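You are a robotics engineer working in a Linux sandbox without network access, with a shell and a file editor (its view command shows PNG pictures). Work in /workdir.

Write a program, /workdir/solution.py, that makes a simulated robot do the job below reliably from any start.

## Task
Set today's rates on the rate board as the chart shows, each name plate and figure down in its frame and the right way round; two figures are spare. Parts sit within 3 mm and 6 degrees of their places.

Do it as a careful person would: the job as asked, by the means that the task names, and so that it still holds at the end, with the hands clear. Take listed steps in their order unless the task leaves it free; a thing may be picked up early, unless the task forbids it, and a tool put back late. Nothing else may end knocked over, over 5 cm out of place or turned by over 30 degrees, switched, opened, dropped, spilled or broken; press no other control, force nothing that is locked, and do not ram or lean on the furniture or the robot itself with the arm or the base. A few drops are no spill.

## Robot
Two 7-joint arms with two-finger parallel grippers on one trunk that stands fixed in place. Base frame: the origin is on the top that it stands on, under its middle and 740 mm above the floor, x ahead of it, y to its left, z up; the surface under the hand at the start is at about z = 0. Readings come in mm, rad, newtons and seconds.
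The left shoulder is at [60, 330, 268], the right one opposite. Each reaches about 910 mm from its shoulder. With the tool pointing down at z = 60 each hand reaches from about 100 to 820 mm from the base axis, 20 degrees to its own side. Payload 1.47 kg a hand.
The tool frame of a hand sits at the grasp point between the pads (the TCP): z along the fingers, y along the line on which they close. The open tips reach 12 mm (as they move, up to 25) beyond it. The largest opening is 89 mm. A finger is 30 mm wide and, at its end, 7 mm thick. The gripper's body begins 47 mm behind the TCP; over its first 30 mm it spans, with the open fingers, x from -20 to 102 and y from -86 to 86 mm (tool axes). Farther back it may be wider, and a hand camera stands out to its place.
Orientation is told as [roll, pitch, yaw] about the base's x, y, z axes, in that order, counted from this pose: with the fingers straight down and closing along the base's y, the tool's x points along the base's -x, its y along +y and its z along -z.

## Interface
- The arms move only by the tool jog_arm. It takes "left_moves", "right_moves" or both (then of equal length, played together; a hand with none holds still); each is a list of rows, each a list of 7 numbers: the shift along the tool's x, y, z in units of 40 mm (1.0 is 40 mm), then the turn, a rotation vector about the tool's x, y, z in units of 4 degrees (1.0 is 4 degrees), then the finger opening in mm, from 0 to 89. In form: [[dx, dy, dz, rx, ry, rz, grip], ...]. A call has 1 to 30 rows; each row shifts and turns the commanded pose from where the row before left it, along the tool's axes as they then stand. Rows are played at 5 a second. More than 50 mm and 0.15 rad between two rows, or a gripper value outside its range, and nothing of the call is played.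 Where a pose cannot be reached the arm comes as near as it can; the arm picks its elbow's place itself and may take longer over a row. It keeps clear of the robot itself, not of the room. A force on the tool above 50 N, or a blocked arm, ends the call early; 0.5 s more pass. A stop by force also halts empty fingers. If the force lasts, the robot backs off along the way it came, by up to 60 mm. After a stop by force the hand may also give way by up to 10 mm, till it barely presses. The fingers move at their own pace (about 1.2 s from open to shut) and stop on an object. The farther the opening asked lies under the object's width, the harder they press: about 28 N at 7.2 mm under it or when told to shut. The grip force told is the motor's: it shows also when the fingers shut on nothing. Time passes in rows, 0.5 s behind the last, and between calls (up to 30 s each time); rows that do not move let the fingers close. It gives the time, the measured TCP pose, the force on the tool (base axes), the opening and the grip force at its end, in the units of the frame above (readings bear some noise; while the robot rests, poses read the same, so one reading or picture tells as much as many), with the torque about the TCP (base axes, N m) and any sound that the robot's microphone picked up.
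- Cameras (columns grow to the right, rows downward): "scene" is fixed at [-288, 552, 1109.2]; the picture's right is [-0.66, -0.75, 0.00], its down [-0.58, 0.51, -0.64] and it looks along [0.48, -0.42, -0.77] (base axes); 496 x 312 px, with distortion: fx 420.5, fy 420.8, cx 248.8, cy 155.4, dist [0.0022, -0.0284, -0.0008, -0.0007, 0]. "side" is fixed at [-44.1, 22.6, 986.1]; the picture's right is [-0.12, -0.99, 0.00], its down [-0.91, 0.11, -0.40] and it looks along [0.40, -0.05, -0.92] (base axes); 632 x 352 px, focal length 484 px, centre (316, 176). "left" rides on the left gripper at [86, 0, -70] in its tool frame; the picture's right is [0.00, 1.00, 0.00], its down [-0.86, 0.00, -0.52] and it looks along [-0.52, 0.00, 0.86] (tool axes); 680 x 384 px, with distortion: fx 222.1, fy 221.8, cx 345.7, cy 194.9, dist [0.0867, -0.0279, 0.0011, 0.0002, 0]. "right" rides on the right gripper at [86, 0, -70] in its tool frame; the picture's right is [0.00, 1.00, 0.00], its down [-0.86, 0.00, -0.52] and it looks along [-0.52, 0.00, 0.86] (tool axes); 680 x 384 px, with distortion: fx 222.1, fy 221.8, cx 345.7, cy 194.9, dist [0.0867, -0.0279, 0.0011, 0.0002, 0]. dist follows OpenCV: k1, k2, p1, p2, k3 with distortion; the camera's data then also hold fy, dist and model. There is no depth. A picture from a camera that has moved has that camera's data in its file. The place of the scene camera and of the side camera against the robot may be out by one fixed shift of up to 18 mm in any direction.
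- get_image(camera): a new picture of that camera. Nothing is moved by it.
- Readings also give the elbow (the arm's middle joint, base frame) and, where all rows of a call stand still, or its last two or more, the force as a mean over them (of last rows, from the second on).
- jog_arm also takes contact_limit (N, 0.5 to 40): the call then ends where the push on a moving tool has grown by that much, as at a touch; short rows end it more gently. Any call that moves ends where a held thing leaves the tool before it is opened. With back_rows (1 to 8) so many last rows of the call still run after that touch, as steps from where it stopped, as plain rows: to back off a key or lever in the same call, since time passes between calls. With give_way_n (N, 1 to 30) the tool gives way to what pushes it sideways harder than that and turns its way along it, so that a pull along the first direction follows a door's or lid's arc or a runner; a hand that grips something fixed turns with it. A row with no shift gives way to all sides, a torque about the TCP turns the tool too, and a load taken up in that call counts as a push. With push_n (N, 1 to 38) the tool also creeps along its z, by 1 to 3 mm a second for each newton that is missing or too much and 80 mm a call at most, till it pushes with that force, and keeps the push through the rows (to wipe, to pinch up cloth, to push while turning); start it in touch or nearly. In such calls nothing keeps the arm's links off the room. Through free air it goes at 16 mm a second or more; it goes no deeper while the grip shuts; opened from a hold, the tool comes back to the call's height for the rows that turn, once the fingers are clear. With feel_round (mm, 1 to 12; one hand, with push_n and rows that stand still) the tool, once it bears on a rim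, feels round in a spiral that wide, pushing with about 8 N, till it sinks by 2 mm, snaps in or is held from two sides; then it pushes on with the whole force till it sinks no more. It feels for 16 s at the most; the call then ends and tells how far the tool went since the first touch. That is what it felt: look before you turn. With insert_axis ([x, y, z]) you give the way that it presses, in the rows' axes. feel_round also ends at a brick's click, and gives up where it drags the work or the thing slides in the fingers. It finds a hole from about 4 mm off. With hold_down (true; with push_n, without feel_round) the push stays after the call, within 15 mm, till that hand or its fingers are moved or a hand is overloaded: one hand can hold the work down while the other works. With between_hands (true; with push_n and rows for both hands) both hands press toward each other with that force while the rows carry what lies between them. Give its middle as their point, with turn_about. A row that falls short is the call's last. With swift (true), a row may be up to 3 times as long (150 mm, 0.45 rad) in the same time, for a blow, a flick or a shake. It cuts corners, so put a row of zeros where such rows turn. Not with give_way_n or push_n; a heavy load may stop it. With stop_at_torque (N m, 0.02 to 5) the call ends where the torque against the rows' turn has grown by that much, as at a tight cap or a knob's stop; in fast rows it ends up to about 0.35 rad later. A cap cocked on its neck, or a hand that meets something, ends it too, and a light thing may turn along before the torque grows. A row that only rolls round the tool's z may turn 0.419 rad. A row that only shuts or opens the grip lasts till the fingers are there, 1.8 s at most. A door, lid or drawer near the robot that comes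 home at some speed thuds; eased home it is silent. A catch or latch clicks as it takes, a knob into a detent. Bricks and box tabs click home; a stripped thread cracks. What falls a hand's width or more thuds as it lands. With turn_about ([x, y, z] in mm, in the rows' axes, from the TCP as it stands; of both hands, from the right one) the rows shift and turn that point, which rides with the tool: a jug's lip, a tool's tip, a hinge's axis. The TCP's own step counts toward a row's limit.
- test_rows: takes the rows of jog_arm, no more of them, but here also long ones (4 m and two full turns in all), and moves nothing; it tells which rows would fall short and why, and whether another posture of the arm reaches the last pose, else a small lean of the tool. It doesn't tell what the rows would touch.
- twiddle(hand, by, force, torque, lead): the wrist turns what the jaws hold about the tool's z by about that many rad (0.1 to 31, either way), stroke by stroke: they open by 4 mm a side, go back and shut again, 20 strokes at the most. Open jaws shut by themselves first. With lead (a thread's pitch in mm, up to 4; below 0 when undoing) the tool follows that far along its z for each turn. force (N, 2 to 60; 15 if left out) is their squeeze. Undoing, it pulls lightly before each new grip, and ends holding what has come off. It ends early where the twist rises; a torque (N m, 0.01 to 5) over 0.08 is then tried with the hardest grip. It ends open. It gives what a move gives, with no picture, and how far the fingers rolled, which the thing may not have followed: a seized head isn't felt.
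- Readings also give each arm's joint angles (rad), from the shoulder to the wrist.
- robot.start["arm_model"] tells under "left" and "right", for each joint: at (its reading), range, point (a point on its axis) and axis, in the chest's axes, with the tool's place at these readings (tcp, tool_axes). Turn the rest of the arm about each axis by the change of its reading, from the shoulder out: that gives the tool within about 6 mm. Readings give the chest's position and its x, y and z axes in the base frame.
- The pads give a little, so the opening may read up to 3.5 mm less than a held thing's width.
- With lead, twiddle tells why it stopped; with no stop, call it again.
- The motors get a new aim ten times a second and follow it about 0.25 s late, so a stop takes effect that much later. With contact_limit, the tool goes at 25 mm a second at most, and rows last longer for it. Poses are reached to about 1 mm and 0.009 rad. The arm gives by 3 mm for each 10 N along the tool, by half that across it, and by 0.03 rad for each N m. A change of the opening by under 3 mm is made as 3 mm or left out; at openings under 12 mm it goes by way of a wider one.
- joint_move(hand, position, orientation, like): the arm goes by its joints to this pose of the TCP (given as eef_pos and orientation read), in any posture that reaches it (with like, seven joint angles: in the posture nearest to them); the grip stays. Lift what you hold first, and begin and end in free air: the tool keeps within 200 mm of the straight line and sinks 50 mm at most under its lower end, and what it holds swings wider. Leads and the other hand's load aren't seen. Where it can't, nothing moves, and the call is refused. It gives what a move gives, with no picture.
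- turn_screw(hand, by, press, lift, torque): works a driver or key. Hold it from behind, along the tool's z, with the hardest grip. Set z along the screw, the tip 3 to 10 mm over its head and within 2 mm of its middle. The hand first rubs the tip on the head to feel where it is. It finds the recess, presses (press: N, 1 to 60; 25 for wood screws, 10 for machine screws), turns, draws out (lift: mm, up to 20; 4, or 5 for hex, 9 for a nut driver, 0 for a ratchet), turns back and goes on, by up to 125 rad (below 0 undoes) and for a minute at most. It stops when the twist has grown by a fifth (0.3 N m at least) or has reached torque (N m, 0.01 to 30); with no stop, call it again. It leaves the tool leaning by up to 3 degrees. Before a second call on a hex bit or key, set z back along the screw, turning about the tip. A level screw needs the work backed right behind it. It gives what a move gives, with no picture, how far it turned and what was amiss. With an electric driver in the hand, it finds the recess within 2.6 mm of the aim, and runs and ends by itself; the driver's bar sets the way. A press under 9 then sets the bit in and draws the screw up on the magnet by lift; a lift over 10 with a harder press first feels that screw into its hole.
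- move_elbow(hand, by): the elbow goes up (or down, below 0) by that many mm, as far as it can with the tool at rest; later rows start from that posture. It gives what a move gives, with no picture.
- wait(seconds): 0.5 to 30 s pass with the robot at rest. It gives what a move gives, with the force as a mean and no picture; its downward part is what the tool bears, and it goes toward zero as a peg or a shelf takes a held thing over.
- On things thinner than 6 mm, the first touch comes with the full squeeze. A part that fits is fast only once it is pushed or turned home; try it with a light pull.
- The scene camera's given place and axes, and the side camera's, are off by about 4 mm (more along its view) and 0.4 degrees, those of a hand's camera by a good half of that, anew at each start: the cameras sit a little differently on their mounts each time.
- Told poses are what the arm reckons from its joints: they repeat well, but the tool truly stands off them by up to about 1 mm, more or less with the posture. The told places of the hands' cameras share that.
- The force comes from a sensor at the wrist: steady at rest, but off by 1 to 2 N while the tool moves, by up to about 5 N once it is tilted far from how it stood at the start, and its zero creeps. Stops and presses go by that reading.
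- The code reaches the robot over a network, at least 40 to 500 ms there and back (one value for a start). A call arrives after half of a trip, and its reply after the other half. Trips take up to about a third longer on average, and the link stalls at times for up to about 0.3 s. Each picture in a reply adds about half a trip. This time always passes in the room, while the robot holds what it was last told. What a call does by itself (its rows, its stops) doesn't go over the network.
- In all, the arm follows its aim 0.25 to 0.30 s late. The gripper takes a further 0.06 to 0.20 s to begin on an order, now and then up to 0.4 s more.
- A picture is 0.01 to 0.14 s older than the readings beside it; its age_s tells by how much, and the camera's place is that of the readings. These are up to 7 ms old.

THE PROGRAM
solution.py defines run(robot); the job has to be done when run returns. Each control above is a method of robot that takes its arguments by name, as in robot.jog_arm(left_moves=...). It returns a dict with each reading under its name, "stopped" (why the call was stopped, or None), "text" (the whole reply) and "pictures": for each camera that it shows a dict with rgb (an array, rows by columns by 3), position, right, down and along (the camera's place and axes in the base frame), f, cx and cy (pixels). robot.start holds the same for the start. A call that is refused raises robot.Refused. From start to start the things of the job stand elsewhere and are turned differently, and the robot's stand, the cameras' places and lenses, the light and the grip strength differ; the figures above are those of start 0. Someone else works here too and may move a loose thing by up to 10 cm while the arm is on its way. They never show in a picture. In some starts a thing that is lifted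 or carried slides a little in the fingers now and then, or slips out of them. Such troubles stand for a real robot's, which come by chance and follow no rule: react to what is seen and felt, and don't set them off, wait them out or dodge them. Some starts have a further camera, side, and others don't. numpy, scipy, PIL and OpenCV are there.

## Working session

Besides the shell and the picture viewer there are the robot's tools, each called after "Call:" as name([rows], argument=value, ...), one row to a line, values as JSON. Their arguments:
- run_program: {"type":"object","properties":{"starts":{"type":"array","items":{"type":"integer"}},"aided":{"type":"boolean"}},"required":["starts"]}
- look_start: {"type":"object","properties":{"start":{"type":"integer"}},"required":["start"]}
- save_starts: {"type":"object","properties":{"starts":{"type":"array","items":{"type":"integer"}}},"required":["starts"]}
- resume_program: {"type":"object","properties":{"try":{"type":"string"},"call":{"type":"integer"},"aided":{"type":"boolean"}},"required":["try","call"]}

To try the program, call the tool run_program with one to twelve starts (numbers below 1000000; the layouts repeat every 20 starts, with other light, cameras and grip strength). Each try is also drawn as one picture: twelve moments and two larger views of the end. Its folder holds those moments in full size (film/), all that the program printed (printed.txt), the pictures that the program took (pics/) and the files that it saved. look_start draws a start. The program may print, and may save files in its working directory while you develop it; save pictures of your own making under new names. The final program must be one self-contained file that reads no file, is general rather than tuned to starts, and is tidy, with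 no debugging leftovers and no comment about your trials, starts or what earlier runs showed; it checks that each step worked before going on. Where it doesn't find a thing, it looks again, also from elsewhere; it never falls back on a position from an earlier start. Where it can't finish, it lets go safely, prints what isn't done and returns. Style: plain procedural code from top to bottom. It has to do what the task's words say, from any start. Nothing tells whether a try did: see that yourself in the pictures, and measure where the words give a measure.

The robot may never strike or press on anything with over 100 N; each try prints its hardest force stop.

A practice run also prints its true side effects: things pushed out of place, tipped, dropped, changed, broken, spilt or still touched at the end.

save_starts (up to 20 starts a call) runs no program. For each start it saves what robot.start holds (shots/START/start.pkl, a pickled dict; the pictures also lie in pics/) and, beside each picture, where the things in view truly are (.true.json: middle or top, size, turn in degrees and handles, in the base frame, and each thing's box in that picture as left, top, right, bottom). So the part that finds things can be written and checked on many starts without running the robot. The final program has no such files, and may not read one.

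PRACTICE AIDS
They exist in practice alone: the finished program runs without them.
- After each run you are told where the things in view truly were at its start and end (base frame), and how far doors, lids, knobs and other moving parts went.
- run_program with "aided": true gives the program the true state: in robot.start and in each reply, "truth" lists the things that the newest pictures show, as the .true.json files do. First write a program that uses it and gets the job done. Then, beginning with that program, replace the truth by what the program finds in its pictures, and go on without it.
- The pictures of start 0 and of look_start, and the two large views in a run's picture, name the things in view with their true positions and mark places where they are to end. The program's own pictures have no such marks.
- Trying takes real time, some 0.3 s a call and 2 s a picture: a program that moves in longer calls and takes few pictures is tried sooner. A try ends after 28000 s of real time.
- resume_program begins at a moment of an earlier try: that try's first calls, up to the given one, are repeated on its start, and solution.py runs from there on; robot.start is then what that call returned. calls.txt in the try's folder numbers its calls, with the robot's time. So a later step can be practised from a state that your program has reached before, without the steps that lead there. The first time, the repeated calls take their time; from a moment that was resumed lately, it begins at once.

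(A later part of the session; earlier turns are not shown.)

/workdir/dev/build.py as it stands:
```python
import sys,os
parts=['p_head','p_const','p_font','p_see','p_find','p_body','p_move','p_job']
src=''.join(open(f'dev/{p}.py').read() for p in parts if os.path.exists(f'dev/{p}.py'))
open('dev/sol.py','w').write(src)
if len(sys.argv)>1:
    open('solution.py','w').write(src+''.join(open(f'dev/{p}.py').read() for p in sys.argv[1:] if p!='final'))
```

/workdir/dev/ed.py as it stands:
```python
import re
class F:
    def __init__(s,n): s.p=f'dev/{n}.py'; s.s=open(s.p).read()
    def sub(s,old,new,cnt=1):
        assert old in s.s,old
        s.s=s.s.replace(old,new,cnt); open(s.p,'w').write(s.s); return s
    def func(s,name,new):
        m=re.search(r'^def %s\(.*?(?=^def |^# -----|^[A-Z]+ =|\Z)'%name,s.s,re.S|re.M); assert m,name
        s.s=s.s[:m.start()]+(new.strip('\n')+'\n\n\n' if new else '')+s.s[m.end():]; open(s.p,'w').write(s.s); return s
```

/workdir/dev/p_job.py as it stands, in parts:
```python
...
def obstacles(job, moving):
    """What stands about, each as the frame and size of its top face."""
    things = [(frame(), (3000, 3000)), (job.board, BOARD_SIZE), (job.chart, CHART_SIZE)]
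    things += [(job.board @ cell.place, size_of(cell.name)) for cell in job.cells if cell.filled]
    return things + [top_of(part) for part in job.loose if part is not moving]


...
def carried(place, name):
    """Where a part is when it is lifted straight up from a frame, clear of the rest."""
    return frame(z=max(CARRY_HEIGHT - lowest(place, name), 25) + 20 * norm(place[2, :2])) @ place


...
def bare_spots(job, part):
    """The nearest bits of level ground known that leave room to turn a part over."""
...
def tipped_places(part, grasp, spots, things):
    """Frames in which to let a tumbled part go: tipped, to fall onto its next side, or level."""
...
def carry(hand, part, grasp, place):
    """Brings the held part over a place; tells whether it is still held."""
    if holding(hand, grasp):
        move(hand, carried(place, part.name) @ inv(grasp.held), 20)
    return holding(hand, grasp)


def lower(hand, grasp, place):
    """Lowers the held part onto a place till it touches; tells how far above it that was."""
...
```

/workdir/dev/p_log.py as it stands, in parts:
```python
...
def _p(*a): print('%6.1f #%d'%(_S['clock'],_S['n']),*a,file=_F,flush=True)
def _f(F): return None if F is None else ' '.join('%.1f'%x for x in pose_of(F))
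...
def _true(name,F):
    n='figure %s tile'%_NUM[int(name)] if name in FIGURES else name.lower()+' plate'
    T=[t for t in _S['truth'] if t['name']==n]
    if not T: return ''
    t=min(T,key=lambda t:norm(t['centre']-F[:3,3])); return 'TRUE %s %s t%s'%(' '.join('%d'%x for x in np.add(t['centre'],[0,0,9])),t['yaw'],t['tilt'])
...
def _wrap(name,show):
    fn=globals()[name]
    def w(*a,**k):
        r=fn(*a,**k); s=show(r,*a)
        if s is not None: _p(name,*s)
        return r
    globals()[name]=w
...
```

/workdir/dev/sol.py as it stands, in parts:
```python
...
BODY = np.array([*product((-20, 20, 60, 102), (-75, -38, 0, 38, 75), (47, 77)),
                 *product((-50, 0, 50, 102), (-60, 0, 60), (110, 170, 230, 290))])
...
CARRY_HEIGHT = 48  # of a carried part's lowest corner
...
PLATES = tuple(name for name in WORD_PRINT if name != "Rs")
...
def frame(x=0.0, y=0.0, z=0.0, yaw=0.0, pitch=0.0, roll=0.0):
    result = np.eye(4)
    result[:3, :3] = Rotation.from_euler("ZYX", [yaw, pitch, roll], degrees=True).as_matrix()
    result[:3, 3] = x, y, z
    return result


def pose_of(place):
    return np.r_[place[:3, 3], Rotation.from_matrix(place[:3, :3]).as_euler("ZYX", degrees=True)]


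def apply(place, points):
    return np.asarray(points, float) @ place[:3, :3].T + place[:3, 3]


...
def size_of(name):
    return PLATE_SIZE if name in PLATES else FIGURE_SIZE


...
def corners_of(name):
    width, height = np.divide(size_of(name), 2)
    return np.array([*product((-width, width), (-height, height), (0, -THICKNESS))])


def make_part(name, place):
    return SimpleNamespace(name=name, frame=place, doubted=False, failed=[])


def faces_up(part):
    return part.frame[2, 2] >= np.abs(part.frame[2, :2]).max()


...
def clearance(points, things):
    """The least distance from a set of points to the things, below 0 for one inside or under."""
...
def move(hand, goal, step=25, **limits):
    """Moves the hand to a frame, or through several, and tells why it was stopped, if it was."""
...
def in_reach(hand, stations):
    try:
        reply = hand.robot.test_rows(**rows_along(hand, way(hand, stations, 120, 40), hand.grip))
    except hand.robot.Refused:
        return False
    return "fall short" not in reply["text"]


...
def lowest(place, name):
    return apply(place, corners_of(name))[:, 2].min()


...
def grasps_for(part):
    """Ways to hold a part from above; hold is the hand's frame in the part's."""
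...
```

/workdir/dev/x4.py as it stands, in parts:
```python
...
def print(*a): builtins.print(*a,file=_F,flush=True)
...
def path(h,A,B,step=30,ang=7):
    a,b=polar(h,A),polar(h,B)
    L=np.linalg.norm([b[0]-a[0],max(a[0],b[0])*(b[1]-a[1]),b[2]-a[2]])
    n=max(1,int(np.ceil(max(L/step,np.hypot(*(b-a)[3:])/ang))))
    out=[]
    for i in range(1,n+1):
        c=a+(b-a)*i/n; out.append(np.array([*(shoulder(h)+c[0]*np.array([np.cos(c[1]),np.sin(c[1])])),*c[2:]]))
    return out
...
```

View /workdir/runs/014_start0/film.png

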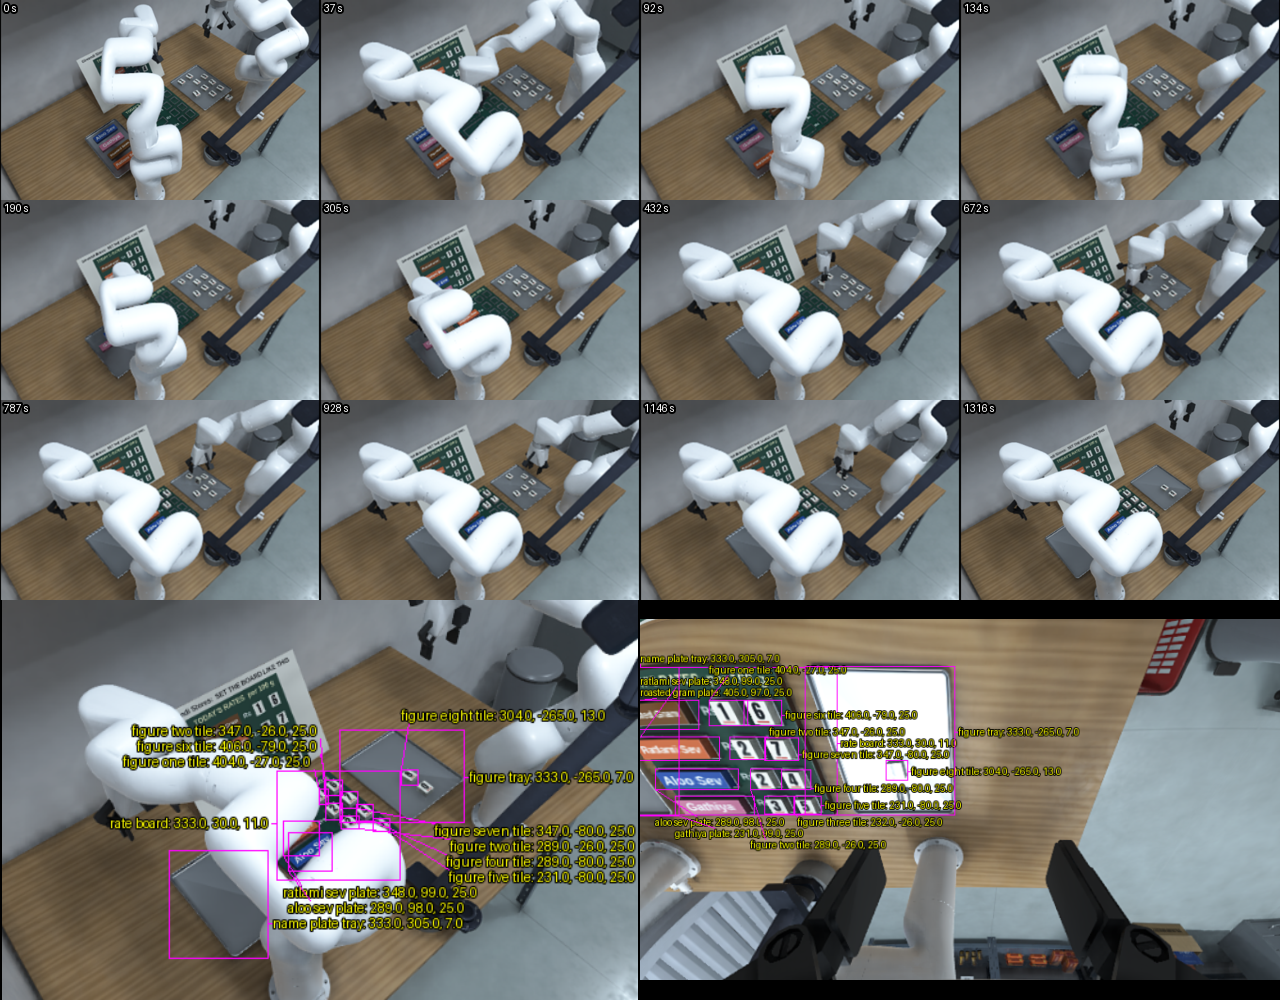

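```bash
cd /workdir && cp dev/p_job.py dev/p_job_v3.bak && python3 - <<'E'
import sys; sys.path.insert(0,'dev')
from ed import F
F('p_job').sub("""    return 3 * max(0, 2 - room) + 0.3 * folding + 20 * abs(place[2, 1])
""","""    leaning = 20 * abs(place[2, 1]) + 100 * max(0, 0.55 - place[2, 2])
    return 3 * max(0, 2 - room) + 0.3 * folding + leaning
""").sub("min(target[2, 2], 0.8))","min(target[2, 2], 0.77))")
E
cat > dev/x9.py <<'E'

_set_in=set_in; _D=set()
def set_in(job, hand, part, grasp, cell):
    if part.name in PLATES and part.name not in _D and len(job.vacated)>1:
        _D.add(part.name)
        T=[t for t in tipped_places(part,grasp,bare_spots(job,part),obstacles(job,part)) if t[2,2]<0.4]
        _p('TIP options',len(T))
        for t in T:
            if in_reach(hand,[hand.frame,carried(t,part.name)@grasp.hold,t@grasp.hold]):
                carry(hand,part,grasp,t); lower(hand,grasp,t); _p('DROPPED',part.name,_f(t)); return True
    return _set_in(job, hand, part, grasp, cell)
_read=read_chart
def read_chart(job,hand):
    r=_read(job,hand); job.cells[:]=[c for c in job.cells if c.name in PLATES]; return r
_wrap('printed_face',lambda r,v,n,b:(n,_f(r),_true(n,r)))
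E
python3 dev/build.py p_log x9
```

```text
(no output)
```

Call:
run_program(starts=[0,4,7], aided=true)

```text
start 0: the program ran to its end; ended at 246 s after 152 calls; force stops 0; side effects: none; picture: runs/015_start0/film.png
truly, at the start (base frame, mm): rate board middle [333.0, 30.0, 11.0], turned -90.0 degrees; roasted gram plate middle [304.0, 302.0, 13.0], turned -88.0 degrees; ratlami sev plate middle [246.0, 309.0, 13.0], turned -92.0 degrees; aloo sev plate middle [420.0, 303.0, 13.0], turned -89.0 degrees; gathiya plate middle [362.0, 307.0, 13.0], turned -91.0 degrees; figure one tile middle [362.0, -265.0, 13.0], turned -88.0 degrees; figure six tile middle [246.0, -327.0, 13.0], turned -83.0 degrees; figure two tile middle [420.0, -203.0, 13.0], turned -85.0 degrees; figure seven tile middle [173.0, -312.0, 9.0], turned -172.0 degrees; figure two tile middle [304.0, -327.0, 13.0], turned -94.0 degrees; figure four tile middle [420.0, -265.0, 13.0], turned -83.0 degrees; figure three tile middle [304.0, -203.0, 13.0], turned -99.0 degrees; figure five tile middle [362.0, -327.0, 13.0], turned -84.0 degrees; rate chart middle [628.0, 30.0, 132.0], turned -90.0 degrees; figure eight tile middle [304.0, -265.0, 13.0], turned -85.0 degrees; figure tray middle [333.0, -265.0, 7.0], turned -90.0 degrees
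truly, at the end (base frame, mm): rate board middle [333.0, 30.0, 11.0], turned -90.0 degrees; roasted gram plate middle [405.0, 97.0, 25.0], turned -90.0 degrees; ratlami sev plate middle [346.0, 97.0, 25.0], turned -90.0 degrees; aloo sev plate middle [288.0, 98.0, 25.0], turned -90.0 degrees; gathiya plate middle [231.0, 97.0, 25.0], turned -90.0 degrees; figure one tile middle [362.0, -265.0, 13.0], turned -88.0 degrees; figure six tile middle [246.0, -327.0, 13.0], turned -83.0 degrees; figure two tile middle [420.0, -203.0, 13.0], turned -85.0 degrees; figure seven tile middle [173.0, -312.0, 9.0], turned -172.0 degrees; figure two tile middle [304.0, -327.0, 13.0], turned -94.0 degrees; figure four tile middle [420.0, -265.0, 13.0], turned -83.0 degrees; figure three tile middle [304.0, -203.0, 13.0], turned -99.0 degrees; figure five tile middle [362.0, -327.0, 13.0], turned -84.0 degrees; name plate tray middle [333.0, 305.0, 7.0], turned -90.0 degrees; figure eight tile middle [304.0, -265.0, 13.0], turned -85.0 degrees; figure tray middle [333.0, -265.0, 7.0], turned -90.0 degrees
The rates are set as the chart shows.

start 4: the program ran to its end; ended at 217 s after 157 calls; force stops 0; side effects: none; picture: runs/015_start4/film.png
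truly, at the start (base frame, mm): rate board middle [283.0, 130.0, 11.0], turned -90.0 degrees; roasted gram plate middle [254.0, 402.0, 13.0], turned -88.0 degrees; ratlami sev plate middle [196.0, 409.0, 13.0], turned -92.0 degrees; aloo sev plate middle [370.0, 403.0, 13.0], turned -89.0 degrees; gathiya plate middle [312.0, 407.0, 13.0], turned -91.0 degrees; figure one tile middle [312.0, -165.0, 13.0], turned -88.0 degrees; figure six tile middle [123.0, -193.0, 9.0], turned -160.0 degrees; figure two tile middle [370.0, -103.0, 13.0], turned -85.0 degrees; figure seven tile middle [196.0, -103.0, 13.0], turned -95.0 degrees; figure two tile middle [119.0, -132.0, 9.0], turned 108.0 degrees; figure four tile middle [370.0, -165.0, 13.0], turned -83.0 degrees; figure three tile middle [254.0, -103.0, 13.0], turned -99.0 degrees; figure five tile middle [312.0, -227.0, 13.0], turned -84.0 degrees; rate chart middle [578.0, 130.0, 132.0], turned -90.0 degrees; figure eight tile middle [254.0, -165.0, 13.0], turned -85.0 degrees; figure tray middle [283.0, -165.0, 7.0], turned -90.0 degrees
truly, at the end (base frame, mm): rate board middle [283.0, 130.0, 11.0], turned -90.0 degrees; roasted gram plate middle [355.0, 198.0, 25.0], turned -90.0 degrees; ratlami sev plate middle [297.0, 198.0, 25.0], turned -90.0 degrees; aloo sev plate middle [239.0, 199.0, 25.0], turned -90.0 degrees; gathiya plate middle [180.0, 198.0, 25.0], turned -90.0 degrees; figure one tile middle [312.0, -165.0, 13.0], turned -88.0 degrees; figure six tile middle [123.0, -193.0, 9.0], turned -160.0 degrees; figure two tile middle [370.0, -103.0, 13.0], turned -85.0 degrees; figure seven tile middle [196.0, -103.0, 13.0], turned -95.0 degrees; figure two tile middle [119.0, -132.0, 9.0],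 turned 108.0 degrees; figure four tile middle [370.0, -165.0, 13.0], turned -83.0 degrees; figure three tile middle [254.0, -103.0, 13.0], turned -99.0 degrees; figure five tile middle [312.0, -227.0, 13.0], turned -84.0 degrees; name plate tray middle [283.0, 405.0, 7.0], turned -90.0 degrees; figure eight tile middle [254.0, -165.0, 13.0], turned -85.0 degrees; figure tray middle [283.0, -165.0, 7.0], turned -90.0 degrees
The rates are set as the chart shows.

start 7: the program ran to its end; ended at 241 s after 161 calls; force stops 0; side effects: none; picture: runs/015_start7/film.png
truly, at the start (base frame, mm): rate board middle [333.0, 80.0, 11.0], turned -90.0 degrees; roasted gram plate middle [301.0, 379.0, 13.0], turned -85.0 degrees; ratlami sev plate middle [242.0, 383.0, 13.0], turned -89.0 degrees; aloo sev plate middle [417.0, 387.0, 13.0], turned -86.0 degrees; gathiya plate middle [358.0, 387.0, 13.0], turned -88.0 degrees; figure one tile middle [363.0, -237.0, 13.0], turned -91.0 degrees; figure six tile middle [280.0, -293.0, 13.0], turned 160.0 degrees; figure two tile middle [425.0, -178.0, 13.0], turned -88.0 degrees; figure seven tile middle [251.0, -169.0, 13.0], turned -98.0 degrees; figure two tile middle [170.0, -285.0, 9.0], turned -139.0 degrees; figure four tile middle [421.0, -240.0, 13.0], turned -86.0 degrees; figure three tile middle [309.0, -172.0, 13.0], turned -102.0 degrees; figure five tile middle [360.0, -299.0, 13.0], turned -87.0 degrees; figure tray middle [334.0, -235.0, 7.0], turned -93.0 degrees; figure eight tile middle [305.0, -234.0, 13.0], turned -88.0 degrees; figure zero tile middle [248.0, -231.0, 13.0], turned -94.0 degrees
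truly, at the end (base frame, mm): rate board middle [333.0, 80.0, 11.0], turned -90.0 degrees; roasted gram plate middle [405.0, 149.0, 25.0], turned -90.0 degrees; ratlami sev plate middle [347.0, 148.0, 25.0], turned -90.0 degrees; aloo sev plate middle [289.0, 148.0, 25.0], turned -90.0 degrees; gathiya plate middle [231.0, 148.0, 25.0], turned -90.0 degrees; figure one tile middle [363.0, -237.0, 13.0], turned -91.0 degrees; figure six tile middle [280.0, -293.0, 13.0], turned 160.0 degrees; figure two tile middle [425.0, -178.0, 13.0], turned -88.0 degrees; figure seven tile middle [251.0, -169.0, 13.0], turned -98.0 degrees; figure two tile middle [170.0, -285.0, 9.0], turned -139.0 degrees; figure four tile middle [421.0, -240.0, 13.0], turned -86.0 degrees; figure three tile middle [309.0, -172.0, 13.0], turned -102.0 degrees; figure five tile middle [360.0, -299.0, 13.0], turned -87.0 degrees; name plate tray middle [330.0, 384.0, 7.0], turned -87.0 degrees; figure eight tile middle [305.0, -234.0, 13.0], turned -88.0 degrees; figure tray middle [334.0, -235.0, 7.0], turned -93.0 degrees
The rates are set as the chart shows.
```

```bash
cd /workdir && grep -E 'TIP|DROP|short' runs/015_start0/out.txt | cut -c1-150; grep -c . runs/015_start*/out.txt; python3 - <<'E'
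import sys; sys.path.insert(0,'dev')
from sol import *
part=make_part('Aloo Sev',frame(420,303,22,-90))
g=grasps_for(part)[0]
things=[(frame(),(3000,3000))]
for t in tipped_places(part,g,[frame(304,302,4,-90)],things): print(pose_of(t).round(1),lowest(t,part.name),pose_of(t@g.hold).round(1))
part=make_part('Aloo Sev',frame(420,303,21,-90,0,90))
g=grasps_for(part)[0]
for t in tipped_places(part,g,[frame(304,302,4,-90)],things): print(pose_of(t).round(1),lowest(t,part.name),pose_of(t@g.hold).round(1))
E
```

```text
 129.9 #76 TIP options 0
 170.0 #104 TIP options 0
 210.1 #132 TIP options 0
runs/015_start0/out.txt:41
runs/015_start4/out.txt:45
runs/015_start7/out.txt:43
[297.1 302.   28.6 -90.    0.   50. ] 4.0 [285.8 302.   38.  -90.    0.   50. ]
[304. 302.  22. -90.   0.   0.] 4.0 [304.  302.   36.7 -90.    0.    0. ]
[310.9 302.   28.6  90.    0.   50. ] 4.0 [322.2 302.   38.   90.    0.   50. ]
[304. 302.  22.  90.   0.   0.] 4.0 [304.  302.   36.7  90.    0.    0. ]
[298.2 302.   14.9 -90.    0.  140. ] 4.0 [279.7 302.   42.2 -90.    0.   50. ]
[295. 302.  21. -90.   0.  90.] 3.9999999999999964 [304.  302.   52.7 -90.    0.    0. ]
[309.8 302.   14.9  90.    0.  140. ] 4.0 [328.3 302.   42.2  90.    0.   50. ]
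[313. 302.  21.  90.   0.  90.] 3.9999999999999964 [304.  302.   52.7  90.    0.    0. ]
```

```bash
cd /workdir && python3 - <<'E'
import sys; sys.path.insert(0,'dev')
from ed import F
F('p_job').sub("(75, 50, 0)):","(75, 67, 50, 0)):")
E
cat > dev/x9.py <<'E'

_set_in=set_in; _D=set()
def set_in(job, hand, part, grasp, cell):
    if part.name in PLATES and part.name not in _D:
        _D.add(part.name)
        for spot,_ in job.vacated[::-1]:
          for h,sg in product((0,180),(1,-1)):
            t=spot@frame(yaw=h)@frame(roll=sg*(70+4*len(_D))); t[2,3]+=86-(t@grasp.hold)[2,3]
            if clearance(apply(t@grasp.hold,BODY),obstacles(job,part))>3 and in_reach(hand,[hand.frame,frame(z=60)@t@grasp.hold,t@grasp.hold]):
                move(hand,frame(z=60)@hand.frame); move(hand,frame(z=60)@t@grasp.hold); move(hand,t@grasp.hold,5,contact_limit=3); _p('DROPPED',part.name,_f(t)); return True
    return _set_in(job, hand, part, grasp, cell)
_read=read_chart
def read_chart(job,hand):
    r=_read(job,hand); job.cells[:]=[c for c in job.cells if c.name in PLATES]; return r
_wrap('printed_face',lambda r,v,n,b:(n,_f(r),_true(n,r)))
E
python3 dev/build.py p_log x9
```

```text
(no output)
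```

Call:
run_program(starts=[0,4,7], aided=true)

```text
start 0: the program ran to its end; ended at 8226 s after 3709 calls; force stops 0; side effects: none; picture: runs/016_start0/film.png
truly, at the start (base frame, mm): rate board middle [333.0, 30.0, 11.0], turned -90.0 degrees; roasted gram plate middle [304.0, 302.0, 13.0], turned -88.0 degrees; ratlami sev plate middle [246.0, 309.0, 13.0], turned -92.0 degrees; aloo sev plate middle [420.0, 303.0, 13.0], turned -89.0 degrees; gathiya plate middle [362.0, 307.0, 13.0], turned -91.0 degrees; figure one tile middle [362.0, -265.0, 13.0], turned -88.0 degrees; figure six tile middle [246.0, -327.0, 13.0], turned -83.0 degrees; figure two tile middle [420.0, -203.0, 13.0], turned -85.0 degrees; figure seven tile middle [173.0, -312.0, 9.0], turned -172.0 degrees; figure two tile middle [304.0, -327.0, 13.0], turned -94.0 degrees; figure four tile middle [420.0, -265.0, 13.0], turned -83.0 degrees; figure three tile middle [304.0, -203.0, 13.0], turned -99.0 degrees; figure five tile middle [362.0, -327.0, 13.0], turned -84.0 degrees; rate chart middle [628.0, 30.0, 132.0], turned -90.0 degrees; figure eight tile middle [304.0, -265.0, 13.0], turned -85.0 degrees; figure tray middle [333.0, -265.0, 7.0], turned -90.0 degrees
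truly, at the end (base frame, mm): rate board middle [333.0, 30.0, 11.0], turned -90.0 degrees; roasted gram plate middle [404.0, 99.0, 25.0], turned -90.0 degrees; ratlami sev plate middle [347.0, 97.0, 25.0], turned -90.0 degrees; aloo sev plate middle [228.0, 311.0, 18.0], turned 74.0 degrees; gathiya plate middle [387.0, 301.0, 18.0], turned 81.0 degrees; figure one tile middle [362.0, -265.0, 13.0], turned -88.0 degrees; figure six tile middle [246.0, -327.0, 13.0], turned -83.0 degrees; figure two tile middle [420.0, -203.0, 13.0], turned -85.0 degrees; figure seven tile middle [173.0, -312.0, 9.0], turned -172.0 degrees; figure two tile middle [304.0, -327.0, 13.0], turned -94.0 degrees; figure four tile middle [420.0, -265.0, 13.0], turned -83.0 degrees; figure three tile middle [304.0, -203.0, 13.0], turned -99.0 degrees; figure five tile middle [362.0, -327.0, 13.0], turned -84.0 degrees; figure eight tile middle [304.0, -265.0, 13.0], turned -85.0 degrees; name plate tray middle [325.0, 272.0, 7.0], turned -93.0 degrees; figure tray middle [333.0, -265.0, 7.0], turned -90.0 degrees
Not done; not set: Aloo Sev, Gathiya

start 4: the program ran to its end; ended at 392 s after 268 calls; force stops 0; side effects: none; picture: runs/016_start4/film.png
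truly, at the start (base frame, mm): rate board middle [283.0, 130.0, 11.0], turned -90.0 degrees; roasted gram plate middle [254.0, 402.0, 13.0], turned -88.0 degrees; ratlami sev plate middle [196.0, 409.0, 13.0], turned -92.0 degrees; aloo sev plate middle [370.0, 403.0, 13.0], turned -89.0 degrees; gathiya plate middle [312.0, 407.0, 13.0], turned -91.0 degrees; figure one tile middle [312.0, -165.0, 13.0], turned -88.0 degrees; figure six tile middle [123.0, -193.0, 9.0], turned -160.0 degrees; figure two tile middle [370.0, -103.0, 13.0], turned -85.0 degrees; figure seven tile middle [196.0, -103.0, 13.0], turned -95.0 degrees; figure two tile middle [119.0, -132.0, 9.0], turned 108.0 degrees; figure four tile middle [370.0, -165.0, 13.0], turned -83.0 degrees; figure three tile middle [254.0, -103.0, 13.0], turned -99.0 degrees; figure five tile middle [312.0, -227.0, 13.0], turned -84.0 degrees; rate chart middle [578.0, 130.0, 132.0], turned -90.0 degrees; figure eight tile middle [254.0, -165.0, 13.0], turned -85.0 degrees; figure tray middle [283.0, -165.0, 7.0], turned -90.0 degrees
truly, at the end (base frame, mm): rate board middle [283.0, 130.0, 11.0], turned -90.0 degrees; roasted gram plate middle [355.0, 199.0, 25.0], turned -90.0 degrees; ratlami sev plate middle [297.0, 198.0, 25.0], turned -89.0 degrees; aloo sev plate middle [239.0, 198.0, 25.0], turned -90.0 degrees; gathiya plate middle [181.0, 199.0, 25.0], turned -90.0 degrees; figure one tile middle [312.0, -165.0, 13.0], turned -88.0 degrees; figure six tile middle [123.0, -193.0, 9.0], turned -160.0 degrees; figure two tile middle [370.0, -103.0, 13.0], turned -85.0 degrees; figure seven tile middle [196.0, -103.0, 13.0], turned -95.0 degrees; figure two tile middle [119.0, -132.0, 9.0],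 turned 108.0 degrees; figure four tile middle [370.0, -165.0, 13.0], turned -83.0 degrees; figure three tile middle [254.0, -103.0, 13.0], turned -99.0 degrees; figure five tile middle [312.0, -227.0, 13.0], turned -84.0 degrees; name plate tray middle [283.0, 405.0, 7.0], turned -90.0 degrees; figure eight tile middle [254.0, -165.0, 13.0], turned -85.0 degrees; figure tray middle [283.0, -165.0, 7.0], turned -90.0 degrees
The rates are set as the chart shows.

start 7: the program ran to its end; ended at 4343 s after 2238 calls; force stops 0; side effects: none; picture: runs/016_start7/film.png
truly, at the start (base frame, mm): rate board middle [333.0, 80.0, 11.0], turned -90.0 degrees; roasted gram plate middle [301.0, 379.0, 13.0], turned -85.0 degrees; ratlami sev plate middle [242.0, 383.0, 13.0], turned -89.0 degrees; aloo sev plate middle [417.0, 387.0, 13.0], turned -86.0 degrees; gathiya plate middle [358.0, 387.0, 13.0], turned -88.0 degrees; figure one tile middle [363.0, -237.0, 13.0], turned -91.0 degrees; figure six tile middle [280.0, -293.0, 13.0], turned 160.0 degrees; figure two tile middle [425.0, -178.0, 13.0], turned -88.0 degrees; figure seven tile middle [251.0, -169.0, 13.0], turned -98.0 degrees; figure two tile middle [170.0, -285.0, 9.0], turned -139.0 degrees; figure four tile middle [421.0, -240.0, 13.0], turned -86.0 degrees; figure three tile middle [309.0, -172.0, 13.0], turned -102.0 degrees; figure five tile middle [360.0, -299.0, 13.0], turned -87.0 degrees; figure tray middle [334.0, -235.0, 7.0], turned -93.0 degrees; figure eight tile middle [305.0, -234.0, 13.0], turned -88.0 degrees; figure zero tile middle [248.0, -231.0, 13.0], turned -94.0 degrees
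truly, at the end (base frame, mm): rate board middle [333.0, 80.0, 11.0], turned -90.0 degrees; roasted gram plate middle [404.0, 148.0, 25.0], turned -90.0 degrees; ratlami sev plate middle [348.0, 148.0, 25.0], turned -90.0 degrees; aloo sev plate middle [213.0, 389.0, 13.0], turned 107.0 degrees; gathiya plate middle [231.0, 148.0, 25.0], turned -90.0 degrees; figure one tile middle [363.0, -237.0, 13.0], turned -91.0 degrees; figure six tile middle [280.0, -293.0, 13.0], turned 160.0 degrees; figure two tile middle [425.0, -178.0, 13.0], turned -88.0 degrees; figure seven tile middle [251.0, -169.0, 13.0], turned -98.0 degrees; figure two tile middle [170.0, -285.0, 9.0], turned -139.0 degrees; figure four tile middle [421.0, -240.0, 13.0], turned -86.0 degrees; figure three tile middle [309.0, -172.0, 13.0], turned -102.0 degrees; figure five tile middle [360.0, -299.0, 13.0], turned -87.0 degrees; name plate tray middle [311.0, 430.0, 7.0], turned -80.0 degrees; figure eight tile middle [305.0, -234.0, 13.0], turned -88.0 degrees; figure tray middle [334.0, -235.0, 7.0], turned -93.0 degrees
Not done; not set: Aloo Sev
```

```bash
cd /workdir; for s in 4 0 7; do echo "== $s"; grep -v '  short' runs/016_start$s/out.txt | grep -E 'STOP|SOUND|REF|UNREA|False|None|printed_face|slide_clear|Trace|END|DROP|choose_grasp|lower' | grep -v -E ' 34.0 -(8|9)' | cut -c1-150 | head -36; done
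```

```text
== 4
 113.4 #83 DROPPED Ratlami Sev 197.3 408.9 82.7 -91.9 -0.0 -78.0
 216.5 #151   STOP jog_arm stopped in row 28 (left hand): the arm was blocked; the commanded pose is now the measured one
 217.8 #152   STOP jog_arm stopped in row 4 (left hand): the arm was blocked (hand on something outside); the commanded pose is now the measured one
 217.8 #152 DROPPED Aloo Sev 370.7 403.1 84.0 91.1 0.0 82.0
 237.8 #166 examine left Aloo Sev None last v51 375.2 407.1 34.0 73.1 0.0 0.0 TRUE 365 412 36 23.0 t6
 307.0 #214 DROPPED Gathiya 311.4 406.7 84.9 89.8 -0.0 86.0
 330.0 #230 examine left Gathiya None last v68 310.6 407.8 34.0 90.1 0.0 0.0 TRUE 263 406 22 104.0 t0
 391.8 #268 END real 559 cpu 44 views 80
== 0
 101.5 #53 DROPPED Roasted Gram 303.5 301.8 81.9 91.9 -0.0 74.0
 125.4 #69 printed_face Roasted Gram 318.5 296.4 18.7 92.6 0.1 90.3 TRUE 310 296 30 93.0 t90
 153.0 #81 printed_face Roasted Gram 318.8 297.3 18.9 92.4 -0.0 92.1 TRUE 310 296 30 93.0 t90
 169.9 #83 choose_grasp [180, 0, 0, 14] 304.6 296.7 43.6 -87.6 0.0 40.0 hand 334.7 298.0 57.1 92.4 0.0 50.0
 200.4 #95 lower h -3.8 304.6 296.7 43.6 -87.6 0.0 40.0
 224.5 #111 printed_face Roasted Gram 293.2 296.2 19.5 -88.1 -0.7 92.2 TRUE 303 297 30 -88.0 t90
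 250.3 #123 printed_face Roasted Gram 292.8 296.6 20.2 -88.1 -0.1 89.5 TRUE 303 297 30 -88.0 t90
 269.5 #125 choose_grasp [180, 0, 0, 14] 296.1 296.7 44.7 -88.1 0.0 40.0 hand 326.2 297.7 58.2 91.9 0.0 50.0
 290.9 #137 lower h -4.4 296.1 296.7 44.7 -88.1 0.0 40.0
 314.1 #153 printed_face Roasted Gram 284.8 296.8 19.6 -88.5 -0.3 92.3 TRUE 294 297 30 -88.0 t90
 337.7 #165 printed_face Roasted Gram 284.9 296.9 18.9 -87.8 0.2 90.8 TRUE 294 297 30 -88.0 t90
 352.6 #167 choose_grasp [180, 0, 0, 14] 297.7 301.6 44.9 -88.1 0.0 40.0 hand 327.7 302.6 58.4 91.9 0.0 50.0
 374.3 #179 lower h -4.3 297.7 301.6 44.9 -88.1 0.0 40.0
 397.9 #195 printed_face Roasted Gram 286.4 300.4 19.9 -87.7 -1.4 90.3 TRUE 296 301 30 -87.0 t90
 422.2 #207 printed_face Roasted Gram 286.5 300.8 19.7 -87.8 0.4 91.5 TRUE 296 301 30 -87.0 t90
 437.0 #209 choose_grasp [180, 0, 0, 14] 289.3 300.8 44.1 -87.8 0.0 40.0 hand 319.3 302.0 57.5 92.2 0.0 50.0
 458.4 #221 lower h -3.7 289.3 300.8 44.1 -87.8 0.0 40.0
 482.1 #237 printed_face Roasted Gram 278.3 299.2 19.9 -87.5 0.0 92.2 TRUE 288 299 30 -88.0 t90
 508.4 #249 printed_face Roasted Gram 277.5 299.4 20.2 -88.1 1.4 89.4 TRUE 288 299 30 -88.0 t90
 525.5 #251 choose_grasp [180, 0, 0, 14] 297.7 301.6 44.9 -88.1 -0.0 40.0 hand 327.7 302.6 58.4 91.9 0.0 50.0
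 547.2 #263 lower h -4.6 297.7 301.6 44.9 -88.1 -0.0 40.0
 571.0 #279 printed_face Roasted Gram 287.3 296.5 18.8 -84.3 -0.0 90.6 TRUE 297 298 30 -84.0 t90
 597.3 #291 printed_face Roasted Gram 288.0 297.4 18.9 -84.3 0.1 90.1 TRUE 297 298 30 -84.0 t90
 615.4 #293 choose_grasp [180, 0, 0, 14] 297.7 301.6 44.9 -88.1 0.0 40.0 hand 327.7 302.6 58.4 91.9 0.0 50.0
 636.5 #305 lower h -3.3 297.7 301.6 44.9 -88.1 0.0 40.0
 660.0 #321 printed_face Roasted Gram 292.0 301.1 19.5 -88.4 -1.3 89.8 TRUE 301 301 30 -88.0 t90
 688.2 #333 printed_face Roasted Gram 291.2 300.3 19.7 -88.2 -0.9 88.3 TRUE 301 301 30 -88.0 t90
 704.8 #335 choose_grasp [180, 0, 0, 14] 294.9 300.7 42.9 -88.2 -0.0 40.0 hand 324.9 301.6 56.4 91.8 0.0 50.0
 726.5 #347 lower h -3.4 294.9 300.7 42.9 -88.2 -0.0 40.0
 750.3 #363 printed_face Roasted Gram 284.3 303.2 19.8 -91.1 -0.4 86.6 TRUE 294 302 30 -91.0 t90
 777.4 #375 printed_face Roasted Gram 285.6 303.7 19.6 -90.9 -1.5 92.1 TRUE 294 302 30 -91.0 t90
 791.2 #377 choose_grasp [180, 0, 0, 14] 288.2 304.1 42.8 -90.9 0.0 40.0 hand 318.2 303.7 56.3 89.1 0.0 50.0
 813.0 #389 lower h -3.6 288.2 304.1 42.8 -90.9 0.0 40.0
 836.7 #405 printed_face Roasted Gram 273.8 305.8 20.4 -94.0 -0.6 89.6 TRUE 284 305 30 -94.0 t90
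 861.5 #417 printed_face Roasted Gram 274.2 305.4 21.0 -94.9 -0.2 89.0 TRUE 284 305 30 -94.0 t90
 875.8 #419 choose_grasp [180, 0, 0, 14] 297.7 301.6 44.9 -88.1 -0.0 40.0 hand 327.7 302.6 58.4 91.9 0.0 50.0
== 7
  93.0 #55 DROPPED Roasted Gram 301.4 377.8 81.9 -84.9 0.0 -74.0
 114.0 #71 printed_face Roasted Gram 293.6 370.5 19.0 -90.4 -0.3 -89.4 TRUE 284 372 30 -90.0 t90
 141.8 #83 printed_face Roasted Gram 294.3 370.7 20.1 -89.6 0.7 -89.3 TRUE 284 372 30 -90.0 t90
 158.3 #85 choose_grasp [0, 0, 0, 14] 295.7 377.3 43.5 95.1 0.0 -40.0 hand 325.6 379.9 57.0 95.1 -0.0 50.0
 181.9 #97 lower h -4.6 295.7 377.3 43.5 95.1 0.0 -40.0
 206.0 #113 printed_face Roasted Gram 286.0 376.4 20.1 93.9 0.1 -85.5 TRUE 296 378 30 94.0 t90
 233.6 #125 printed_face Roasted Gram 286.8 375.8 19.1 95.1 -0.6 -87.7 TRUE 296 378 30 94.0 t90
 254.6 #127 choose_grasp [0, 0, 0, 14] 290.7 376.0 42.6 95.1 0.0 -40.0 hand 320.6 378.7 56.0 95.1 0.0 50.0
 273.6 #138 lower h -3.4 290.7 376.0 42.6 95.1 0.0 -40.0
 296.6 #154 printed_face Roasted Gram 281.1 375.2 19.1 95.6 -0.4 -91.3 TRUE 289 378 30 95.0 t90
 319.3 #166 printed_face Roasted Gram 280.9 375.8 20.5 95.5 -0.8 -88.1 TRUE 289 378 30 95.0 t90
 332.6 #168 choose_grasp [0, 0, 0, 14] 295.7 377.3 43.5 95.1 0.0 -40.0 hand 325.6 379.9 57.0 95.1 0.0 50.0
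 352.4 #180 lower h -3.8 295.7 377.3 43.5 95.1 0.0 -40.0
 375.3 #196 printed_face Roasted Gram 286.7 376.2 19.7 96.5 1.3 -90.8 TRUE 295 378 30 96.0 t90
 396.4 #208 printed_face Roasted Gram 287.2 375.4 19.3 96.0 -0.1 -93.0 TRUE 295 378 30 96.0 t90
 410.6 #210 choose_grasp [0, 0, 0, 14] 295.7 377.3 43.5 95.1 0.0 -40.0 hand 325.6 379.9 57.0 95.1 -0.0 50.0
 430.6 #222 lower h -3.8 295.7 377.3 43.5 95.1 0.0 -40.0
 453.8 #238 printed_face Roasted Gram 287.0 377.6 20.5 96.0 0.9 -89.3 TRUE 295 380 30 95.0 t90
 478.9 #250 printed_face Roasted Gram 287.5 377.2 19.5 95.3 0.3 -90.5 TRUE 295 380 30 95.0 t90
 498.0 #252 choose_grasp [0, 0, 0, 14] 295.7 377.3 43.5 95.1 0.0 -40.0 hand 325.6 379.9 57.0 95.1 0.0 50.0
 517.4 #263 lower h -4.3 295.7 377.3 43.5 95.1 0.0 -40.0
 541.3 #279 printed_face Roasted Gram 290.0 377.8 19.9 96.6 0.9 -88.2 TRUE 299 379 30 96.0 t90
 565.7 #291 printed_face Roasted Gram 290.2 377.2 19.7 95.9 1.2 -90.5 TRUE 299 379 30 96.0 t90
 583.0 #293 choose_grasp [0, 0, 0, 14] 293.2 377.9 43.2 95.9 0.0 -40.0 hand 323.2 381.0 56.7 95.9 0.0 50.0
 603.1 #305 lower h -4.4 293.2 377.9 43.2 95.9 0.0 -40.0
 626.5 #321 printed_face Roasted Gram 283.6 378.2 19.2 93.7 2.9 -91.1 TRUE 292 380 30 93.0 t90
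 653.0 #333 printed_face Roasted Gram 283.4 377.5 19.5 93.7 -0.7 -91.7 TRUE 292 380 30 93.0 t90
 666.7 #335 choose_grasp [0, 0, 0, 14] 286.1 377.4 43.6 93.7 0.0 -40.0 hand 316.1 379.4 57.0 93.7 0.0 50.0
 686.6 #347 lower h -4.4 286.1 377.4 43.6 93.7 0.0 -40.0
 709.8 #363 printed_face Roasted Gram 276.5 376.2 21.1 96.1 -1.0 -88.7 TRUE 285 378 30 95.0 t90
 733.1 #375 printed_face Roasted Gram 276.7 376.2 19.1 94.9 -0.4 -88.9 TRUE 285 378 30 95.0 t90
 749.8 #377 choose_grasp [0, 0, 0, 14] 295.7 377.3 43.5 95.1 0.0 -40.0 hand 325.6 379.9 57.0 95.1 -0.0 50.0
 769.4 #389 lower h -4.2 295.7 377.3 43.5 95.1 0.0 -40.0
 792.7 #405 printed_face Roasted Gram 289.6 376.2 18.9 95.6 0.4 -88.2 TRUE 298 378 30 95.0 t90
 815.6 #417 printed_face Roasted Gram 290.8 377.5 19.0 94.9 1.1 -91.2 TRUE 298 378 30 95.0 t90
 830.1 #419 choose_grasp [0, 0, 0, 14] 293.6 378.0 42.6 94.9 0.0 -40.0 hand 323.6 380.6 56.0 94.9 0.0 50.0
```

```bash
cd /workdir && for s in 0 7; do echo "== $s"; grep -v '  short' runs/016_start$s/out.txt | grep -E 'STOP|SOUND|REF|False|None|slide_clear|Trace|END|DROP' | cut -c1-130 | awk 'NR<=14'; grep -v '  short' runs/016_start$s/out.txt | grep -E 'STOP|SOUND|REF|False|None|slide_clear' | awk '{print $3,$4}' | sort | uniq -c; grep printed_face runs/016_start$s/out.txt | awk '{printf "%s%s ", substr($4,1,1), $NF}' | cut -c1-1500; echo; grep choose_grasp runs/016_start$s/out.txt | awk '{print $NF}' | sort | uniq -c; done
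```

```text
== 0
 101.5 #53 DROPPED Roasted Gram 303.5 301.8 81.9 91.9 -0.0 74.0
 962.9 #467 DROPPED Ratlami Sev 238.8 310.2 82.8 81.2 0.0 78.0
 985.7 #482 examine left Ratlami Sev None last v151 239.1 308.9 34.0 81.3 0.0 0.0 TRUE 211 310 29 101.0 t14
1065.5 #527   STOP jog_arm stopped in row 28 (left hand): the arm was blocked (hand on something outside); the commanded pose is n
1067.3 #528   STOP jog_arm stopped in row 6 (left hand): the arm was blocked (hand on something outside); the commanded pose is no
1067.3 #528 DROPPED Aloo Sev 419.3 303.2 84.0 91.0 0.0 82.0
1225.7 #604 take False v187 411.7 302.2 2.0 91.0 -1.7 178.2 gap 47.6 held 4.7 -0.0 -39.0 -180.0 15.0 -180.0 seen None  TRUE 412 30
1352.2 #663 choose_grasp None None hand None
1364.9 #668 slide_clear True 434.5 302.4 2.4 91.9 0.2 179.8
1584.7 #769 choose_grasp None None hand None
1596.9 #774 slide_clear True 397.6 289.5 3.4 90.6 -0.9 178.6
1641.0 #790 choose_grasp None None hand None
1653.7 #795 slide_clear True 404.9 257.2 2.8 90.4 0.4 177.9
1698.5 #811 choose_grasp None None hand None
      4 STOP jog_arm
      4 choose_grasp None
      3 examine left
      4 inspect False
      6 slide_clear True
      6 take False
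Rt90 Rt90 Rt90 Rt90 Rt90 Rt90 Rt90 Rt90 Rt90 Rt90 Rt90 Rt90 Rt90 Rt90 Rt90 Rt90 Rt90 Rt90 Rt90 At174 At174 At180 At180 At180 At180 At180 At180 At180 At180 At180 At180 At180 At180 Gt171 Gt171 Gt180 Gt180 Gt180 Gt180 Gt180 Rt90 At180 At176 At176 At176 At176 At180 At180 At180 At180 At176 At176 At180 At180 At180 At180 At180 At180 At180 At180 At180 Gt180 Gt180 Gt180 Gt180 Gt180 Gt180 Gt175 Gt175 Gt180 Gt180 Gt175 Gt175 Gt175 Gt175 Gt175 Gt175 Gt175 Gt175 Gt175 At180 At180 At180 At176 At176 At176 At176 At176 At176 At176 At176 At176 At176 At176 At176 At176 At176 At176 At176 At176 Gt176 Gt175 Gt175 Gt175 Gt175 Gt176 Gt176 Gt175 Gt175 Gt175 Gt175 Gt175 Gt175 Gt176 Gt176 Gt175 Gt175 Gt176 Gt176 Gt176 At176 At176 At176 At176 At176 At175 At175 At175 At175 At175 At175 At175 At175 At180 At180 At176 At176 At180 At180 At175 Gt176 Gt175 Gt175 Gt176 Gt176 Gt175 Gt175 Gt176 Gt176 Gt175 Gt175 Gt176 Gt176 Gt175 Gt175 Gt176 Gt176 Gt175 Gt175 Gt176 

     10 0.0
     23 50.0
     19 51.0
     12 52.7
     25 67.0
      4 None
== 7
  93.0 #55 DROPPED Roasted Gram 301.4 377.8 81.9 -84.9 0.0 -74.0
 894.3 #458 take False v145 242.8 382.3 21.7 -88.8 0.0 0.0 gap 48.4 held -0.1 0.0 -34.5 -0.0 0.0 0.0 seen None  TRUE 242 383 22 -8
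 928.7 #481 DROPPED Ratlami Sev 243.3 381.9 82.7 -88.9 0.0 -78.0
 952.2 #497 examine left Ratlami Sev None last v155 243.9 381.5 34.0 -89.0 0.0 0.0 TRUE 235 387 22 -69.0 t0
1025.2 #548 DROPPED Aloo Sev 416.9 385.5 84.0 94.1 -0.0 82.0
1170.2 #625 take False v193 407.5 384.4 3.2 91.1 0.7 179.0 gap 48.0 held -0.4 0.0 -43.8 0.0 0.0 -180.0 seen None  TRUE 407 385 22 
1201.6 #641 choose_grasp None None hand None
1212.9 #646 slide_clear True 394.8 394.6 2.3 90.6 -0.4 179.1
1253.1 #662 choose_grasp None None hand None
1264.3 #667 slide_clear True 394.9 408.9 2.5 90.1 1.8 179.8
1303.5 #683 choose_grasp None None hand None
1314.6 #688 slide_clear True 392.8 424.3 2.9 91.1 1.6 -178.8
1354.0 #704 choose_grasp None None hand None
1365.8 #709 slide_clear True 427.8 404.3 3.4 90.6 -0.6 -178.7
      6 choose_grasp None
      3 examine left
      4 inspect False
      7 slide_clear True
      7 take False
Rt90 Rt90 Rt90 Rt90 Rt90 Rt90 Rt90 Rt90 Rt90 Rt90 Rt90 Rt90 Rt90 Rt90 Rt90 Rt90 Rt90 Rt90 Rt90 At180 At180 At180 At180 At180 At180 At180 At180 At180 At180 At180 At180 At180 Rt90 At180 At180 At180 At180 At180 At180 At180 At180 At180 At180 At180 At180 At180 At180 At180 At180 At180 At180 At180 At180 At180 At180 At180 At180 At180 At180 At180 At180 At180 At180 At180 At163 At163 At180 At180 At163 At163 At180 At180 At180 At163 At163 At180 At180 At180 At180 At176 At176 At180 At180 At180 At180 At180 At180 At180 At180 

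      1 -0.0
      9 0.0
     13 50.0
     13 51.0
      7 52.7
     11 67.0
      6 None
```

```bash
cd /workdir && python3 - <<'E'
import sys; sys.path.insert(0,'dev')
from ed import F
F('p_job').func('tipped_places','''def tipped_places(part, grasp, spots, things):
    """Frames in which to let a tumbled part go: tipped, to fall onto another side, or level."""
    headings, leans = (0, 90, 180, 270), ((-75, 0), (-50, 0), (0, 0))
    if part.name in PLATES:
        headings, leans = (0, 180), ((-105, 0), (0, 42), (0, 0))
    places = []
    for spot, heading, lean in product(spots, headings, leans):
        top = spot @ frame(0, 0, 0, heading, *lean)
        corners = apply(top @ inv(grasp.top), corners_of(part.name))
        landing = corners.mean(0) + 0.4 * np.ptp(corners[:, 2]) * top[:3, 2]
        shift = spot[:3, 3] - (*landing[:2], corners[:, 2].min())
        raised = [frame(*shift) @ frame(z=height) @ top @ inv(grasp.top) for height in (0, 6, 12)]
        places += [place for place in raised
                   if clearance(apply(place @ grasp.hold, BODY), things) > 3][:1]
    return places
''').sub("""    shifts = (0, 20, -20, 40, -40) if part.name in PLATES else (0, 8, -8)
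    variants = product(shifts, (14, 6)) if faces_up(part) else [(0, 14)]
    grasps = []
    for (shift, slack), side, pitch in product(variants, sides, (0, 15, 25)):
""","""    shifts, slacks = (0, 20, -20, 40, -40) if part.name in PLATES else (0, 8, -8), (14, 6)
    if not faces_up(part):
        shifts, slacks = (0, 40) if part.name in PLATES else (0,), (14,)
    grasps = []
    for shift, slack, side, pitch in product(shifts, slacks, sides, (0, 15, 25)):
""").sub("""    return frame(z=max(CARRY_HEIGHT - lowest(place, name), 25) + 20 * norm(place[2, :2])) @ place
""","""    turning_room = 0.7 * size_of(name)[0] * norm(place[2, :2])
    return frame(z=max(CARRY_HEIGHT - lowest(place, name), 25) + turning_room) @ place
""").sub("+ 0.5 * lowest(target, part.name)","+ lowest(target, part.name)")
F('p_log').sub("            _S['n']+=1\n","            _S['n']+=1\n            if _S['clock']>_S.get('cap',1500): raise RuntimeError('cap')\n")
E
python3 dev/build.py p_log x9; python3 - <<'E'
import sys; sys.path.insert(0,'dev')
from sol import *
things=[(frame(),(3000,3000))]
for f in (frame(420,303,21,-90,0,90),frame(420,303,4,-90,0,180)):
  part=make_part('Aloo Sev',f)
  for g in grasps_for(part):
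    for t in tipped_places(part,g,[frame(304,302,4,-90)],things)[:3]:
        if t[2,2]>0.1: print(g.kind,pose_of(t).round(1),round(lowest(t,part.name)),pose_of(t@g.hold).round(1))
part=make_part('1',frame(420,303,4,-90,0,180))
for g in grasps_for(part)[:3]:
    for t in tipped_places(part,g,[frame(304,302,4,-90)],things)[:2]: print(g.kind,pose_of(t).round(1),round(lowest(t,part.name)),pose_of(t@g.hold).round(1))
E
```

```text
[180   0   0  14] [320.7 302.   28.7  90.    0.   48. ] 4 [292.8 302.   46.2 -90.    0.   42. ]
[180   0   0  14] [287.3 302.   28.7 -90.    0.   48. ] 4 [315.2 302.   46.2  90.    0.   42. ]
[180   0  15  14] [320.7 302.   28.7  90.    0.   48. ] 4 [292.1 298.6  47.  -79.8  11.1  43. ]
[180   0  25  14] [320.7 302.   40.7  90.    0.   48. ] 16 [292.2 296.6  58.8 -72.7  18.3  44.8]
[180  40   0  14] [320.7 302.   28.7  90.    0.   48. ] 4 [292.8 262.   46.2 -90.    0.   42. ]
[180  40   0  14] [287.3 302.   28.7 -90.    0.   48. ] 4 [315.2 342.   46.2  90.    0.   42. ]
[180  40  15  14] [320.7 302.   28.7  90.    0.   48. ] 4 [292.1 258.6  47.  -79.8  11.1  43. ]
[180  40  25  14] [320.7 302.   40.7  90.    0.   48. ] 16 [292.2 256.6  58.8 -72.7  18.3  44.8]
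[ 0  0 15 14] [304.  246.7  66.6  90.  -75.    0. ] 4 [304.  280.2  61.2 -90.  -90.    0. ]
[ 0  0 25 14] [304.  246.7  66.6  90.  -75.    0. ] 4 [304.  280.5  63.2 -90.  -80.    0. ]
[ 0  0 25 14] [304.  357.3  66.6 -90.  -75.    0. ] 4 [304.  323.5  63.2  90.  -80.   -0. ]
[180   0  15  14] [304.  246.7  66.6 -90.   75.   -0. ] 4 [304.  280.2  61.2 -90.  -90.    0. ]
[180   0  25  14] [304.  246.7  66.6 -90.   75.   -0. ] 4 [304.  280.5  63.2 -90.  -80.    0. ]
[180   0  25  14] [304.  357.3  66.6  90.   75.   -0. ] 4 [304.  323.5  63.2  90.  -80.   -0. ]
[ 0 40 15 14] [304.  246.7  66.6  90.  -75.    0. ] 4 [304.  290.5  99.8 -90.  -90.    0. ]
[ 0 40 25 14] [304.  246.7  66.6  90.  -75.    0. ] 4 [304.  290.9 101.8 -90.  -80.    0. ]
[ 0 40 25 14] [304.  357.3  66.6 -90.  -75.    0. ] 4 [304.  313.1 101.8  90.  -80.   -0. ]
[180  40  15  14] [304.  246.7  66.6 -90.   75.   -0. ] 4 [304.  290.5  99.8 -90.  -90.    0. ]
[180  40  25  14] [304.  246.7  66.6 -90.   75.   -0. ] 4 [304.  290.9 101.8 -90.  -80.    0. ]
[180  40  25  14] [304.  357.3  66.6  90.   75.   -0. ] 4 [304.  313.1 101.8  90.  -80.   -0. ]
[ 0  0  0 14] [304.  280.3  18.5 -90.  -75.  180. ] 4 [304.  311.9  27.  -90.  -75.    0. ]
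[ 0  0  0 14] [304.  284.5  15.5 -90.  -50.  180. ] 4 [304.  309.6  36.5 -90.  -50.    0. ]
[ 0  0 15 14] [304.  280.3  18.5 -90.  -75.  180. ] 4 [304.  312.   30.5 -90.  -60.    0. ]
[ 0  0 15 14] [304.  284.5  15.5 -90.  -50.  180. ] 4 [304.  308.2  39.8 -90.  -35.    0. ]
[ 0  0 25 14] [304.  280.3  18.5 -90.  -75.  180. ] 4 [304.  311.3  32.4 -90.  -50.   -0. ]
[ 0  0 25 14] [304.  284.5  15.5 -90.  -50.  180. ] 4 [304.  306.7  41.2 -90.  -25.   -0. ]<sys>:0: UserWarning: Gimbal lock detected. Setting third angle to zero since it is not possible to uniquely determine all angles.
```

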